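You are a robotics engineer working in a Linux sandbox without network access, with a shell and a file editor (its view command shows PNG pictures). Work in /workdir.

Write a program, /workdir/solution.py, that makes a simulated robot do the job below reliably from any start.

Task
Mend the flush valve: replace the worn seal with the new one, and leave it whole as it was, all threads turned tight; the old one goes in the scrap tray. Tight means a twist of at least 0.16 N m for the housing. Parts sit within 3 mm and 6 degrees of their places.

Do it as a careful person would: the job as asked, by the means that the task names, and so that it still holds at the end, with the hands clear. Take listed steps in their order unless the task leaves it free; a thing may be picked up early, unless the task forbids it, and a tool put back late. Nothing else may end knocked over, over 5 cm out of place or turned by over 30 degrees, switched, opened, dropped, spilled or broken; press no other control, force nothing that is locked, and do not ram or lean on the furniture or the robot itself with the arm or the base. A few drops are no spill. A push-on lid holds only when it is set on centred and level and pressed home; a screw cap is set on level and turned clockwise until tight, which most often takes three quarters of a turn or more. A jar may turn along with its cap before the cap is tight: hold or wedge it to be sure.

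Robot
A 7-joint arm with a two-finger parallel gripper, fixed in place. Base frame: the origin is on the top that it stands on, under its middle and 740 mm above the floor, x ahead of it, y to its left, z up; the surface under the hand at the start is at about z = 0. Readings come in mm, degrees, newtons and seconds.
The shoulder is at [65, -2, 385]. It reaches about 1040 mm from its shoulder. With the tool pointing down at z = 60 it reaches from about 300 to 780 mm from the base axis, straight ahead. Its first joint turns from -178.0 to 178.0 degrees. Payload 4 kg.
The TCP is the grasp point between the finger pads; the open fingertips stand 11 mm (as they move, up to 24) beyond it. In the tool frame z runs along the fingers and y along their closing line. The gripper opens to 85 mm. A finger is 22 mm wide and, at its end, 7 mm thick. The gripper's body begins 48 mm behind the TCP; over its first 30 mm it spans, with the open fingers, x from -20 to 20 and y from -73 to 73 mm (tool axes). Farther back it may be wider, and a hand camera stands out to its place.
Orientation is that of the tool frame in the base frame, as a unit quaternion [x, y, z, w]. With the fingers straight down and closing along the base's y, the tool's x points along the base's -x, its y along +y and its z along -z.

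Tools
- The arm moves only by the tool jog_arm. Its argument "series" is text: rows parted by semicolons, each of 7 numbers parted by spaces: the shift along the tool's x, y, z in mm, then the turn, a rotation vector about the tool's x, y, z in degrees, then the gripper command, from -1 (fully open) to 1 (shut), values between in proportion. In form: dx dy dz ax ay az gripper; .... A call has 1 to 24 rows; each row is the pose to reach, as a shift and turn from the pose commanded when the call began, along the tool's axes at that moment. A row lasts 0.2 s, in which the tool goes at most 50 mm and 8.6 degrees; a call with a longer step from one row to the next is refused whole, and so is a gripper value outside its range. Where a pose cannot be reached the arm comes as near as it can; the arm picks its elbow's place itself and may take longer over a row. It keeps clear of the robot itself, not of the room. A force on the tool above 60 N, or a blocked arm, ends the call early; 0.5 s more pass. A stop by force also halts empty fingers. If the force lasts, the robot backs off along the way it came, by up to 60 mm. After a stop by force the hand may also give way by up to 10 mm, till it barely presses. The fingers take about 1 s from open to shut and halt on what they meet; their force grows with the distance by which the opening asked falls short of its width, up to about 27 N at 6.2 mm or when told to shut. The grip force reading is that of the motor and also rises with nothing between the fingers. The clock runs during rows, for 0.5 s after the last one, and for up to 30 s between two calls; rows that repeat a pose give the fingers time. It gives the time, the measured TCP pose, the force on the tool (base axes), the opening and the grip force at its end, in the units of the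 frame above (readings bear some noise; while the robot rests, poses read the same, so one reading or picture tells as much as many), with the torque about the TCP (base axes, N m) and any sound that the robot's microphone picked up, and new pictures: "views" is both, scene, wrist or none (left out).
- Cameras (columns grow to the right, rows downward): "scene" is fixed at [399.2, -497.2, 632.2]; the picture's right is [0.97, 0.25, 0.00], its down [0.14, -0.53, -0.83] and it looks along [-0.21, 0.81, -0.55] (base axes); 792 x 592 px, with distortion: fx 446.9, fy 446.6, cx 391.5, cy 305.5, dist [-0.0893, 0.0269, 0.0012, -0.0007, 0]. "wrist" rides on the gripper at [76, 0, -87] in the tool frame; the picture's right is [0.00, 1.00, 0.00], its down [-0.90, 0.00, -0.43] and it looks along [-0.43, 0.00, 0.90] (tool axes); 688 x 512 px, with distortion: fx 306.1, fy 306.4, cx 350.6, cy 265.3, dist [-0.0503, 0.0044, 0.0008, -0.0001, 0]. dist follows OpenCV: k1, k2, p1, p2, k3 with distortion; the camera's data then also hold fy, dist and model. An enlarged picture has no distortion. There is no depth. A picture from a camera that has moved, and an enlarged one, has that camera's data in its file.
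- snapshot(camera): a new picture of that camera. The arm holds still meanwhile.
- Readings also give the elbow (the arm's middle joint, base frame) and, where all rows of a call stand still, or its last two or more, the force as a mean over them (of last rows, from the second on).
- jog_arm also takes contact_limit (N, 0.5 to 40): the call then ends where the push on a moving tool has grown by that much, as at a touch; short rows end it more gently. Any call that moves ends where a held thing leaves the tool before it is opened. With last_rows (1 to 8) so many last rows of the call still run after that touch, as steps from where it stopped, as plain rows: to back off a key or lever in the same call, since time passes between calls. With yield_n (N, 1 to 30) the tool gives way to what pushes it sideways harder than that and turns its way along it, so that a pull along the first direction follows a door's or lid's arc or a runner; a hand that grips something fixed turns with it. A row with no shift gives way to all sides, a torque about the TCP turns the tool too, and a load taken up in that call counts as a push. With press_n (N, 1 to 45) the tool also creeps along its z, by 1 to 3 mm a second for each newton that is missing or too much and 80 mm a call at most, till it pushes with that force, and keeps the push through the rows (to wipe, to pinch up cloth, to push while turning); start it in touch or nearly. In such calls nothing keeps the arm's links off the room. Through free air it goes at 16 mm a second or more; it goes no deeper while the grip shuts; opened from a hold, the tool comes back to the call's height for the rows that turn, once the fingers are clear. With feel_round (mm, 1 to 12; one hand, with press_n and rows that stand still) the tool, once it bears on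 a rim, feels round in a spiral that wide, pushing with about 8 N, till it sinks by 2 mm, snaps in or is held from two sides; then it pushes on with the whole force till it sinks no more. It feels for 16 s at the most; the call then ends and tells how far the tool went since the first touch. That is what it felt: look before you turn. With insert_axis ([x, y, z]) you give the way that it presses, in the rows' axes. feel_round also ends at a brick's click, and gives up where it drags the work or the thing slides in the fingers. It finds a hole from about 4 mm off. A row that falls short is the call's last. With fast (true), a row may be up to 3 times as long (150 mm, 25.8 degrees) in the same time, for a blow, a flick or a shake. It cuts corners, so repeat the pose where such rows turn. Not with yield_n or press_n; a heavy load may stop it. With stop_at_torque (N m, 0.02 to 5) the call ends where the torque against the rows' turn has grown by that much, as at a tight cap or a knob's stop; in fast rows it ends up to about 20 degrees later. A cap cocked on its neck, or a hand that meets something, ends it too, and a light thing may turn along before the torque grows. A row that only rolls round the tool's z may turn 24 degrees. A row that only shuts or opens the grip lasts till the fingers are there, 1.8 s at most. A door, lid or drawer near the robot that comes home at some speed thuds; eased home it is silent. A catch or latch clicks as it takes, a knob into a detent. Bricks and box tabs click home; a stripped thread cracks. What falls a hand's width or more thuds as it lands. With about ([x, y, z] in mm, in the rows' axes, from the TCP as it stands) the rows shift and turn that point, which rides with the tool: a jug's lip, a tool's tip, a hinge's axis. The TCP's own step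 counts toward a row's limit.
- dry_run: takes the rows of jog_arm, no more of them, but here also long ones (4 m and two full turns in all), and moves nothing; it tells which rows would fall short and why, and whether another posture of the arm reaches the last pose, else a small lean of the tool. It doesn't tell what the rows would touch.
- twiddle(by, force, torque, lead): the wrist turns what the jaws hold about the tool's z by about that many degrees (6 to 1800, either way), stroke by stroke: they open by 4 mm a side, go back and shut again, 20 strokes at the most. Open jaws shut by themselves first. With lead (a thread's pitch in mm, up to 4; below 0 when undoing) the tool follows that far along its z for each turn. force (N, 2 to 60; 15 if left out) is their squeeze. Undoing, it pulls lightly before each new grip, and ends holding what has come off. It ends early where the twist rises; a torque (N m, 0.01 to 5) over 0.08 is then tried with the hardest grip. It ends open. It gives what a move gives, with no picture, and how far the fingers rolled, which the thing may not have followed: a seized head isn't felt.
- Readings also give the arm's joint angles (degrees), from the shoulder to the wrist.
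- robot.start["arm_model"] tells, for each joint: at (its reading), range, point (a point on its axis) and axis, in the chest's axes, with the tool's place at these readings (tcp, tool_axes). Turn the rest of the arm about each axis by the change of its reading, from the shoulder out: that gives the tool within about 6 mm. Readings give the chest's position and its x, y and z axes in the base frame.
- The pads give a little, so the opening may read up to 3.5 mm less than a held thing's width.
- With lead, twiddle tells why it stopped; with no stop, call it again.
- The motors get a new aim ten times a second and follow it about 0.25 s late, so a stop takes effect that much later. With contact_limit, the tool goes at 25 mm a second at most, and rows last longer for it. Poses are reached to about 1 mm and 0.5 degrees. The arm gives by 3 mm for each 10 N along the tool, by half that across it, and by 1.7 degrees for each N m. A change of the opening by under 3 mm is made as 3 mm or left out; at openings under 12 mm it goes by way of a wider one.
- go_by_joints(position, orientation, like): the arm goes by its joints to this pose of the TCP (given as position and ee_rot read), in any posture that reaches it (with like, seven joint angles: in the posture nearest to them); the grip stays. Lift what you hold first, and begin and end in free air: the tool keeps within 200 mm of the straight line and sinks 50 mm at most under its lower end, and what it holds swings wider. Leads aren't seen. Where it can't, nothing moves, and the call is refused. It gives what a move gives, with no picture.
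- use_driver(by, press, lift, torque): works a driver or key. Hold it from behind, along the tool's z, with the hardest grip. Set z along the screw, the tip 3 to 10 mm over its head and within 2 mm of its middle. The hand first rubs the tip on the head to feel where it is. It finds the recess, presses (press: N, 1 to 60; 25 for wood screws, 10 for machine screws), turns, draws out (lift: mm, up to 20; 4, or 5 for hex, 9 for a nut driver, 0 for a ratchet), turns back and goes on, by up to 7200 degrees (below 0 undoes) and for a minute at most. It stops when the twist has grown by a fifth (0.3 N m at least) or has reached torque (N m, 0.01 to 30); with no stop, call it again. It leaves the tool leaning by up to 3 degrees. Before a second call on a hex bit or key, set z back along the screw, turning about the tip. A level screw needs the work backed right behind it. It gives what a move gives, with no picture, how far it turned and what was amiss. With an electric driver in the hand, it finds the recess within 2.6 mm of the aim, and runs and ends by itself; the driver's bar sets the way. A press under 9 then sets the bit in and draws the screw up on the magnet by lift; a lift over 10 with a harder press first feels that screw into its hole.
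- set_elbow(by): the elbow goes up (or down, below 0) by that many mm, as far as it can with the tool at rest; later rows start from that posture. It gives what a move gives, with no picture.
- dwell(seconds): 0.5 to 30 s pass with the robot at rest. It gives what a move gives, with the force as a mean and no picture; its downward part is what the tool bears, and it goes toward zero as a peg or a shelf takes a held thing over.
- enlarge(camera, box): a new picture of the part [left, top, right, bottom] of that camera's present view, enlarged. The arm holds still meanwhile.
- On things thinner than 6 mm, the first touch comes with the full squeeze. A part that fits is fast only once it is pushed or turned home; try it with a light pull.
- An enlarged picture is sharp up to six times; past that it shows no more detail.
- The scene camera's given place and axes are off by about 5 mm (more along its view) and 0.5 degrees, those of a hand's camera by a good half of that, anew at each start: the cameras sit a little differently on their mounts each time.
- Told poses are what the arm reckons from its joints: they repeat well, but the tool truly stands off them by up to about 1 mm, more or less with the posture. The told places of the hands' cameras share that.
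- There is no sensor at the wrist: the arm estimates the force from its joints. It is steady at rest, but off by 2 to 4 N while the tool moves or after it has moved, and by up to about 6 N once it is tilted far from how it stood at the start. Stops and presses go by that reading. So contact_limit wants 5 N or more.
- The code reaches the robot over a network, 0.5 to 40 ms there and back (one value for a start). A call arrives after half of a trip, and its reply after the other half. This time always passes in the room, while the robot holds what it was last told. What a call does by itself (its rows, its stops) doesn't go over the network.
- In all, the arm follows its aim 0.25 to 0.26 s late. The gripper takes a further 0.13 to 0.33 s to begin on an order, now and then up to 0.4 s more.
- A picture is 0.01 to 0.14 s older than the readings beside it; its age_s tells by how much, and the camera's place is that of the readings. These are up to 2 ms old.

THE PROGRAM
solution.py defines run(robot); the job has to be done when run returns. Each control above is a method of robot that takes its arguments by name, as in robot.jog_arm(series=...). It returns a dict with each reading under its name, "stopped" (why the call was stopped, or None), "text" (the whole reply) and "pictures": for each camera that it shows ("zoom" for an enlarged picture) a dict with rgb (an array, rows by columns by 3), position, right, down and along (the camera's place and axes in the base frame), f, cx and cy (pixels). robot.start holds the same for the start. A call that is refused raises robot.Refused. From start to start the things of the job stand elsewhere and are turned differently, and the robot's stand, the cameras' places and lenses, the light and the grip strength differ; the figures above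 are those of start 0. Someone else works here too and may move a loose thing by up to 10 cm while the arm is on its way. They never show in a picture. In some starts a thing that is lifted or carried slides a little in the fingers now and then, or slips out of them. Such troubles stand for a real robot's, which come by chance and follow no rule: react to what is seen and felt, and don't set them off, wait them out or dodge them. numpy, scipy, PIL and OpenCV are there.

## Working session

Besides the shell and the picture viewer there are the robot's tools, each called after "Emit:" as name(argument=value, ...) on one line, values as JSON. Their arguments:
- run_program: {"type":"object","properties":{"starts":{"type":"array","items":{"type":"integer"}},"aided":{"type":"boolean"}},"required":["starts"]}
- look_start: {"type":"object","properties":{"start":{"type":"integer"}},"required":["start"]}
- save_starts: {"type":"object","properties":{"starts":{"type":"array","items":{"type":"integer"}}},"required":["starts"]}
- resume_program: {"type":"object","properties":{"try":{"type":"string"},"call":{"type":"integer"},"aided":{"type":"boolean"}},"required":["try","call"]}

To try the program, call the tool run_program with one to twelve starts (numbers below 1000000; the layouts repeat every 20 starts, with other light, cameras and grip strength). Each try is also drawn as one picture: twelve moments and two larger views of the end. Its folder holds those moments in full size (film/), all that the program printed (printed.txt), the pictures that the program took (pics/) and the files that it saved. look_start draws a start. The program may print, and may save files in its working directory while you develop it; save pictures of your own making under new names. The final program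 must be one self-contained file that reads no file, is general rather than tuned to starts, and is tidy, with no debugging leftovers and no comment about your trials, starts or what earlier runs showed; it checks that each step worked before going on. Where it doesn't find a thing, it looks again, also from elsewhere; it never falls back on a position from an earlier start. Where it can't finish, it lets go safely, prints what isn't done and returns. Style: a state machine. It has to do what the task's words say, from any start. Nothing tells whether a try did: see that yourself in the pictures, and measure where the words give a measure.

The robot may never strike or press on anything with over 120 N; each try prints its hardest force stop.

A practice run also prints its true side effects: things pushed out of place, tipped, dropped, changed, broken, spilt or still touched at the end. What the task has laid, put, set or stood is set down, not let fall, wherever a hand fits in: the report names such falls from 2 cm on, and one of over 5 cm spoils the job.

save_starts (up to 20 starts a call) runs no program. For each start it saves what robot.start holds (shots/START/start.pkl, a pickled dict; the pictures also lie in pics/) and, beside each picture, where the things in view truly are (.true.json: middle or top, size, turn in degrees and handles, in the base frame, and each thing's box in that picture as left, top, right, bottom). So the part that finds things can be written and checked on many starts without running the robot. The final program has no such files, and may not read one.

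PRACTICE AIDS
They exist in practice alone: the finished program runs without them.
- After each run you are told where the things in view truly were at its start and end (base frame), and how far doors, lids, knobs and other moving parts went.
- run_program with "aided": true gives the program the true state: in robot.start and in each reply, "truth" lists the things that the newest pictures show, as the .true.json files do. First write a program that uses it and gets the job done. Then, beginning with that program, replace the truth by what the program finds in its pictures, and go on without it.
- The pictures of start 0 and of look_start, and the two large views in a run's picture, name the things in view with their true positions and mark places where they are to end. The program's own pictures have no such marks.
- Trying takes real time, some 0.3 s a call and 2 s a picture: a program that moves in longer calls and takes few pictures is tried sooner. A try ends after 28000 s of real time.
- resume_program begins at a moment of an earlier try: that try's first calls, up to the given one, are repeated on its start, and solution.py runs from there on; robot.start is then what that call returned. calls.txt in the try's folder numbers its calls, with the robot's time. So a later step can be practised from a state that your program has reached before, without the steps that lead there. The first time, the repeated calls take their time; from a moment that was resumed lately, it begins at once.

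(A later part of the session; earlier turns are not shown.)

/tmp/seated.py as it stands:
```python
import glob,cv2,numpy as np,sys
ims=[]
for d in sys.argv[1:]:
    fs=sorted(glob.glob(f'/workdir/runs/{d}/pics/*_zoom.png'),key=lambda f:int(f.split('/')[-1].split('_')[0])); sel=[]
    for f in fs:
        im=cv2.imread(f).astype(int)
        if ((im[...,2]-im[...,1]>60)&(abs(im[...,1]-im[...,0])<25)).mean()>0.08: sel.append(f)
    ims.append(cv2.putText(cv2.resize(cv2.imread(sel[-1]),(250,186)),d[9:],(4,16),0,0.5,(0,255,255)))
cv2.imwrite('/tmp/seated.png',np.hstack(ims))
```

View /tmp/seated.png

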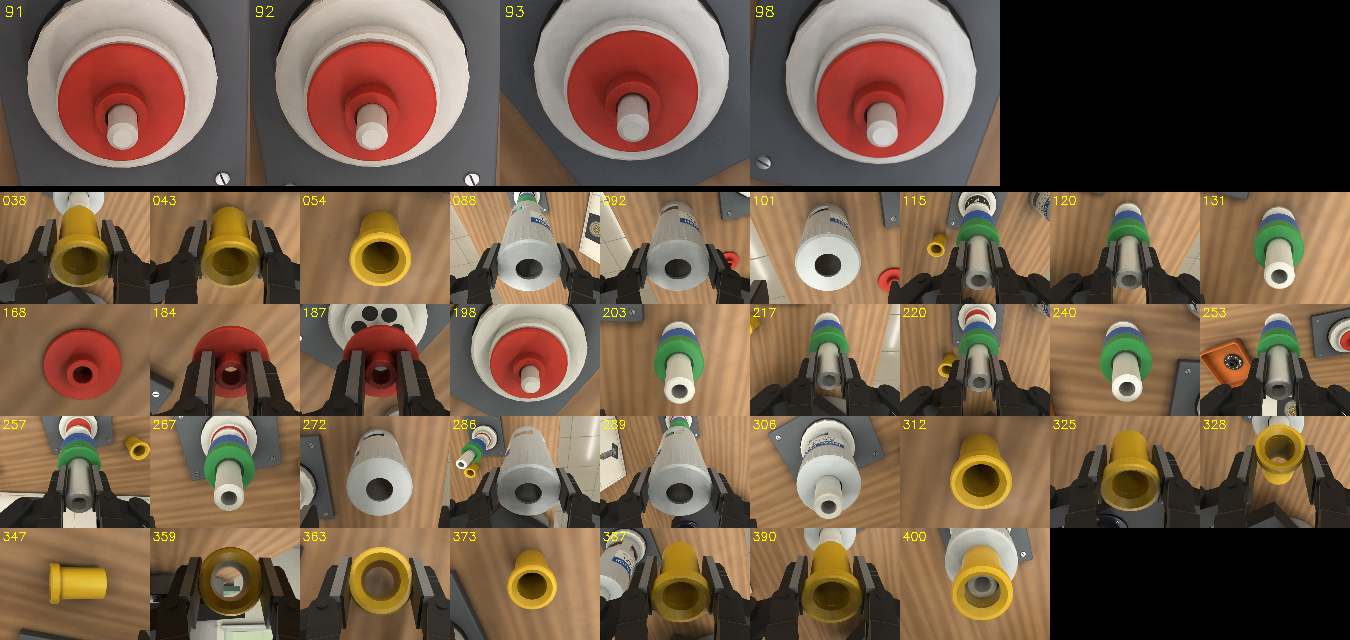

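Emit:
run_program(starts=[101,102,104,105,106,107,108,109,110,111,112,113])

```text
start 101: the program ran to its end; ended at 378 s after 276 calls; force stops 0; side effects: none; picture: runs/048_start101/film.png
truly, at the start (base frame, mm): new seal middle [538.0, 28.0, 7.0], turned -84.0 degrees; piston middle [400.0, 105.0, 115.0], turned 0.0 degrees; overflow sleeve middle [400.0, 105.0, 174.0], turned 0.0 degrees; housing middle [400.0, 105.0, 90.0], turned 0.0 degrees; worn seal middle [400.0, 105.0, 49.0], turned 0.0 degrees; scrap top [731.0, 80.0, 4.0], turned 31.0 degrees; leaflet middle [493.0, 367.0, 133.0], turned -10.0 degrees
truly, at the end (base frame, mm): piston middle [400.0, 105.0, 115.0], turned 0.0 degrees; overflow sleeve middle [400.0, 104.0, 174.0], turned 1.0 degrees; housing middle [400.0, 105.0, 90.0], turned 1.0 degrees; worn seal middle [740.0, 83.0, 11.0], turned 22.0 degrees; scrap top [733.0, 80.0, 4.0], turned 31.0 degrees; leaflet middle [493.0, 367.0, 133.0], turned -10.0 degrees

start 102: the program ran to its end; ended at 372 s after 282 calls; force stops 0; side effects: none; picture: runs/048_start102/film.png
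truly, at the start (base frame, mm): new seal middle [485.0, 87.0, 7.0], turned 132.0 degrees; piston middle [350.0, 55.0, 115.0], turned 0.0 degrees; overflow sleeve middle [350.0, 55.0, 174.0], turned 0.0 degrees; housing middle [350.0, 55.0, 90.0], turned 0.0 degrees; worn seal middle [350.0, 55.0, 49.0], turned 0.0 degrees; scrap top [627.0, 153.0, 4.0], turned -26.0 degrees; scrap tray middle [627.0, 153.0, 13.0], turned -26.0 degrees
truly, at the end (base frame, mm): new seal middle [350.0, 55.0, 49.0], turned 133.0 degrees; piston middle [350.0, 55.0, 115.0], turned 0.0 degrees; overflow sleeve middle [350.0, 55.0, 174.0], turned 0.0 degrees; housing middle [350.0, 55.0, 90.0], turned 1.0 degrees; worn seal middle [628.0, 153.0, 11.0], turned 5.0 degrees; scrap top [628.0, 153.0, 4.0], turned -26.0 degrees; leaflet middle [411.0, 368.0, 133.0], turned -7.0 degrees; scrap tray middle [628.0, 153.0, 13.0], turned -26.0 degrees

start 104: the program ran to its end; ended at 358 s after 276 calls; force stops 0; side effects: none; picture: runs/048_start104/film.png
truly, at the start (base frame, mm): new seal middle [520.0, -129.0, 7.0], turned -93.0 degrees; piston middle [500.0, 5.0, 115.0], turned 0.0 degrees; overflow sleeve middle [500.0, 5.0, 174.0], turned 0.0 degrees; housing middle [500.0, 5.0, 90.0], turned 0.0 degrees; worn seal middle [500.0, 5.0, 49.0], turned 0.0 degrees; scrap top [682.0, 25.0, 4.0], turned -60.0 degrees
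truly, at the end (base frame, mm): new seal middle [500.0, 5.0, 49.0], turned -93.0 degrees; piston middle [500.0, 5.0, 115.0], turned 0.0 degrees; overflow sleeve middle [500.0, 5.0, 174.0], turned 0.0 degrees; housing middle [500.0, 5.0, 90.0], turned 0.0 degrees; worn seal middle [680.0, 22.0, 11.0], turned 1.0 degrees; scrap top [683.0, 25.0, 4.0], turned -60.0 degrees; scrap tray middle [683.0, 25.0, 13.0], turned -60.0 degrees; leaflet middle [529.0, 313.0, 133.0], turned 6.0 degrees

start 105: the program ran to its end; ended at 388 s after 286 calls; force stops 0; side effects: none; picture: runs/048_start105/film.png
truly, at the start (base frame, mm): new seal middle [642.0, -14.0, 7.0], turned -25.0 degrees; piston middle [500.0, 55.0, 115.0], turned 0.0 degrees; overflow sleeve middle [500.0, 55.0, 174.0], turned 0.0 degrees; housing middle [500.0, 55.0, 90.0], turned 0.0 degrees; scrap top [839.0, 87.0, 4.0], turned 19.0 degrees
truly, at the end (base frame, mm): piston middle [500.0, 55.0, 115.0], turned 0.0 degrees; overflow sleeve middle [500.0, 55.0, 174.0], turned 0.0 degrees; housing middle [500.0, 55.0, 90.0], turned 2.0 degrees; worn seal middle [836.0, 93.0, 11.0], turned -1.0 degrees; scrap top [837.0, 86.0, 4.0], turned 19.0 degrees; leaflet middle [740.0, 327.0, 133.0], turned 17.0 degrees

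start 106: the program ran to its end; ended at 398 s after 297 calls; force stops 0; side effects: none; picture: runs/048_start106/film.png
truly, at the start (base frame, mm): new seal middle [675.0, -53.0, 7.0], turned 52.0 degrees; piston middle [550.0, 105.0, 115.0], turned 0.0 degrees; overflow sleeve middle [550.0, 105.0, 174.0], turned 0.0 degrees; housing middle [550.0, 105.0, 90.0], turned 0.0 degrees; worn seal middle [550.0, 105.0, 49.0], turned 0.0 degrees; scrap top [805.0, 7.0, 4.0], turned 167.0 degrees; leaflet middle [669.0, 290.0, 133.0], turned -6.0 degrees
truly, at the end (base frame, mm): new seal middle [550.0, 105.0, 49.0], turned 52.0 degrees; piston middle [550.0, 105.0, 115.0], turned 0.0 degrees; overflow sleeve middle [550.0, 106.0, 174.0], turned 0.0 degrees; housing middle [550.0, 105.0, 90.0], turned 3.0 degrees; worn seal middle [818.0, 4.0, 11.0], turned -25.0 degrees; scrap top [806.0, 7.0, 4.0], turned 167.0 degrees; leaflet middle [669.0, 290.0, 133.0], turned -6.0 degrees; scrap tray middle [806.0, 7.0, 13.0], turned 167.0 degrees

start 107: the program ran to its end; ended at 369 s after 275 calls; force stops 0; side effects: none; picture: runs/048_start107/film.png
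truly, at the start (base frame, mm): new seal middle [504.0, -89.0, 7.0], turned -174.0 degrees; piston middle [400.0, 5.0, 115.0], turned 0.0 degrees; overflow sleeve middle [400.0, 5.0, 174.0], turned 0.0 degrees; housing middle [400.0, 5.0, 90.0], turned 0.0 degrees; worn seal middle [400.0, 5.0, 49.0], turned 0.0 degrees; scrap top [624.0, -91.0, 4.0], turned -47.0 degrees
truly, at the end (base frame, mm): piston middle [399.0, 5.0, 115.0], turned 0.0 degrees; overflow sleeve middle [400.0, 5.0, 174.0], turned -1.0 degrees; housing middle [400.0, 5.0, 90.0], turned 1.0 degrees; worn seal middle [626.0, -95.0, 11.0], turned -9.0 degrees; scrap top [625.0, -91.0, 4.0], turned -47.0 degrees; scrap tray middle [625.0, -91.0, 13.0], turned -47.0 degrees; leaflet middle [643.0, 252.0, 133.0], turned -1.0 degrees

start 108: the program ran to its end; ended at 383 s after 280 calls; force stops 0; side effects: none; picture: runs/048_start108/film.png
truly, at the start (base frame, mm): new seal middle [697.0, 65.0, 7.0], turned 107.0 degrees; piston middle [500.0, 105.0, 115.0], turned 0.0 degrees; overflow sleeve middle [500.0, 105.0, 174.0], turned 0.0 degrees; housing middle [500.0, 105.0, 90.0], turned 0.0 degrees; worn seal middle [500.0, 105.0, 49.0], turned 0.0 degrees; scrap top [623.0, -44.0, 4.0], turned -168.0 degrees; leaflet middle [513.0, 339.0, 133.0], turned 15.0 degrees
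truly, at the end (base frame, mm): piston middle [499.0, 105.0, 115.0], turned 0.0 degrees; overflow sleeve middle [500.0, 104.0, 174.0], turned -1.0 degrees; housing middle [500.0, 105.0, 90.0], turned 0.0 degrees; worn seal middle [616.0, -44.0, 11.0], turned 12.0 degrees; scrap top [624.0, -44.0, 4.0], turned -168.0 degrees; leaflet middle [513.0, 339.0, 133.0], turned 15.0 degrees; scrap tray middle [624.0, -44.0, 13.0], turned -168.0 degrees

start 109: the program ran to its end; ended at 371 s after 285 calls; force stops 0; side effects: none; picture: runs/048_start109/film.png
truly, at the start (base frame, mm): new seal middle [606.0, 16.0, 7.0], turned -132.0 degrees; piston middle [500.0, 105.0, 115.0], turned 0.0 degrees; overflow sleeve middle [500.0, 105.0, 174.0], turned 0.0 degrees; housing middle [500.0, 105.0, 90.0], turned 0.0 degrees; scrap top [785.0, 16.0, 4.0], turned 129.0 degrees; leaflet middle [687.0, 359.0, 133.0], turned -6.0 degrees; scrap tray middle [785.0, 16.0, 13.0], turned 129.0 degrees
truly, at the end (base frame, mm): piston middle [500.0, 106.0, 115.0], turned 0.0 degrees; overflow sleeve middle [501.0, 105.0, 174.0], turned 0.0 degrees; housing middle [500.0, 105.0, 90.0], turned 1.0 degrees; worn seal middle [790.0, 5.0, 11.0], turned -12.0 degrees; scrap top [785.0, 16.0, 4.0], turned 129.0 degrees; leaflet middle [687.0, 359.0, 133.0], turned -6.0 degrees; scrap tray middle [785.0, 16.0, 13.0], turned 129.0 degrees

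start 110: the program ran to its end; ended at 368 s after 275 calls; force stops 0; side effects: none; picture: runs/048_start110/film.png
truly, at the start (base frame, mm): new seal middle [401.0, 475.0, 7.0], turned -26.0 degrees; piston middle [244.0, 393.0, 115.0], turned 45.0 degrees; overflow sleeve middle [244.0, 393.0, 174.0], turned 45.0 degrees; housing middle [244.0, 393.0, 90.0], turned 45.0 degrees; worn seal middle [244.0, 393.0, 49.0], turned 45.0 degrees; scrap top [421.0, 611.0, 4.0], turned 144.0 degrees; leaflet middle [95.0, 640.0, 133.0], turned 31.0 degrees; scrap tray middle [421.0, 611.0, 13.0], turned 144.0 degrees
truly, at the end (base frame, mm): new seal middle [244.0, 392.0, 49.0], turned -24.0 degrees; piston middle [243.0, 392.0, 115.0], turned 45.0 degrees; overflow sleeve middle [244.0, 392.0, 174.0], turned 45.0 degrees; housing middle [244.0, 393.0, 90.0], turned 45.0 degrees; worn seal middle [416.0, 611.0, 11.0], turned 41.0 degrees; scrap top [422.0, 612.0, 4.0], turned 144.0 degrees; leaflet middle [95.0, 640.0, 133.0], turned 31.0 degrees; scrap tray middle [422.0, 612.0, 13.0], turned 144.0 degrees

start 111: the program ran to its end; ended at 376 s after 277 calls; force stops 0; side effects: none; picture: runs/048_start111/film.png
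truly, at the start (base frame, mm): new seal middle [375.0, 318.0, 7.0], turned 105.0 degrees; piston middle [244.0, 393.0, 115.0], turned 45.0 degrees; overflow sleeve middle [244.0, 393.0, 174.0], turned 45.0 degrees; housing middle [244.0, 393.0, 90.0], turned 45.0 degrees; worn seal middle [244.0, 393.0, 49.0], turned 45.0 degrees; scrap top [570.0, 517.0, 4.0], turned 41.0 degrees
truly, at the end (base frame, mm): piston middle [244.0, 392.0, 115.0], turned 45.0 degrees; overflow sleeve middle [244.0, 393.0, 174.0], turned 45.0 degrees; housing middle [244.0, 393.0, 90.0], turned 47.0 degrees; worn seal middle [574.0, 522.0, 11.0], turned 15.0 degrees; scrap top [570.0, 517.0, 4.0], turned 41.0 degrees; leaflet middle [194.0, 640.0, 133.0], turned 26.0 degrees

start 112: the program ran to its end; ended at 380 s after 280 calls; force stops 0; side effects: none; picture: runs/048_start112/film.png
truly, at the start (base frame, mm): new seal middle [715.0, -52.0, 7.0], turned -129.0 degrees; piston middle [550.0, 55.0, 115.0], turned 0.0 degrees; overflow sleeve middle [550.0, 55.0, 174.0], turned 0.0 degrees; housing middle [550.0, 55.0, 90.0], turned 0.0 degrees; worn seal middle [550.0, 55.0, 49.0], turned 0.0 degrees; scrap top [865.0, 57.0, 4.0], turned -22.0 degrees
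truly, at the end (base frame, mm): new seal middle [550.0, 54.0, 49.0], turned -130.0 degrees; piston middle [550.0, 55.0, 115.0], turned 0.0 degrees; overflow sleeve middle [550.0, 55.0, 174.0], turned 0.0 degrees; housing middle [550.0, 55.0, 90.0], turned 1.0 degrees; worn seal middle [860.0, 60.0, 11.0], turned -3.0 degrees; scrap top [865.0, 58.0, 4.0], turned -22.0 degrees; leaflet middle [586.0, 359.0, 133.0], turned 11.0 degrees; scrap tray middle [865.0, 58.0, 13.0], turned -22.0 degrees

start 113: the program ran to its end; ended at 383 s after 284 calls; force stops 0; side effects: none; picture: runs/048_start113/film.png
truly, at the start (base frame, mm): new seal middle [439.0, -30.0, 7.0], turned -53.0 degrees; piston middle [450.0, 105.0, 115.0], turned 0.0 degrees; overflow sleeve middle [450.0, 105.0, 174.0], turned 0.0 degrees; housing middle [450.0, 105.0, 90.0], turned 0.0 degrees; worn seal middle [450.0, 105.0, 49.0], turned 0.0 degrees; scrap top [670.0, 80.0, 4.0], turned -95.0 degrees
truly, at the end (base frame, mm): piston middle [451.0, 105.0, 115.0], turned 0.0 degrees; overflow sleeve middle [451.0, 105.0, 174.0], turned 0.0 degrees; housing middle [450.0, 105.0, 90.0], turned 1.0 degrees; worn seal middle [672.0, 86.0, 11.0], turned -7.0 degrees; scrap top [670.0, 80.0, 4.0], turned -95.0 degrees; scrap tray middle [670.0, 80.0, 13.0], turned -95.0 degrees; leaflet middle [662.0, 377.0, 133.0], turned -10.0 degrees
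```

```bash
cd /workdir; python3 /tmp/seated.py 048_start101 048_start105 048_start107 048_start108 048_start109 048_start111 048_start113; md5sum solution.py runs/048_start113/solution.py runs/047_start90/solution.py; grep -n "#" solution.py | grep -v -- "-----" | cut -c1-130 | tail -32; cat runs/04[78]_start*/printed.txt
```

```text
85074174b400f1890dc23519c5ef2b98  solution.py
85074174b400f1890dc23519c5ef2b98  runs/048_start113/solution.py
85074174b400f1890dc23519c5ef2b98  runs/047_start90/solution.py
42:ROLL = 90.0                     # how far a part tends to roll after a fall
43:FREE_STEP = 45.0                # per row
44:CARRY_STEP = 20.0               # per row, with a part in the hand
45:MOST_TRIES = 12                 # per step
49:# Tests on brightness and on the log ratios u (red to green) and v (blue to green).
68:    profile: tuple          # (radius, height) along the outside, from the foot up
69:    rims: tuple = ()        # further circles that show as edges on its top or on its foot
70:    mark: tuple = ()        # a colour, and a piece that has it throughout: tells top from foot
71:    coloured: tuple = ()    # the piece of the profile that has the colour, if not all of it
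72:    loose: tuple = (0, 0)   # heights between which the profile has play
73:    seat: float = 0.0       # height of the foot when on the valve
74:    grip: float = 0.0       # height of the TCP when held
75:    width: float = 0.0      # width where it is held
76:    squeeze: float = 0.0    # opening asked for to hold it
77:    falls: tuple = ()       # tilts at which it may come to rest when it falls over
78:    side_grip: float = 0.0  # height at which it is taken then
107:PLATE = (140.0, 110.0, 12.0)    # of the valve's base, square to the bench
461:        least_filled = LEAST_OVERLAP / (2 if part.coloured else 1)     # floats slide on their tube
825:# Where trouble in a state leads, if not to RECOVER.
838:        self.steps = list(STEPS)    # those still to do, the present one first
839:        self.tries = 0              # new attempts within the present step
840:        self.held = None            # pose of the part in the hand, in the tool frame
841:        self.slack = 0.0            # how much higher than that it may be
842:        self.gape = FULL_OPENING    # with which the fingers go round it
843:        self.target = np.zeros(3)   # the place under its middle that it is to rest on
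844:        self.fallen = False         # whether it may be lying, or upside down
845:        self.dropped = False        # whether it has slipped out since it was last set down
846:        self.detour = False         # whether it has to be put on the bench and taken anew
847:        self.avoided = []           # places on the bench that turned out to be taken
848:        self.misled = []            # places where the part seemed to be, but wasn't found
849:        # How far each part is turned from the way it has to go onto the valve; if held, less the hand's bearing.
1168:            return self.again(State.APPROACH)       # it has moved, and may be moving still
carry: the piston doesn't sit in the fingers as it should
carry: the overflow sleeve doesn't sit in the fingers as it should
```

View /tmp/seated.png

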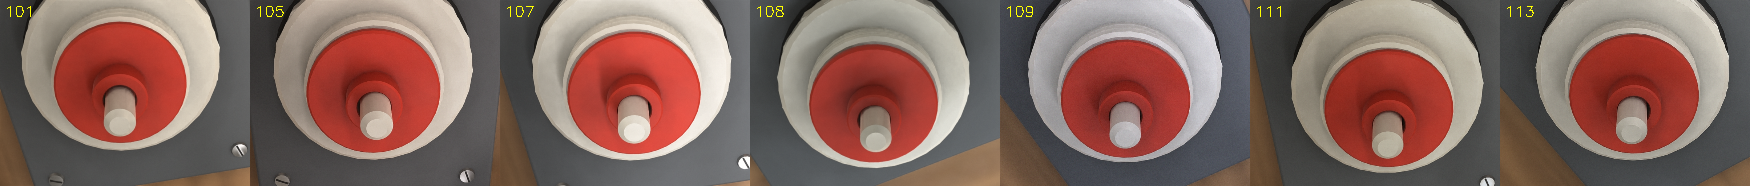

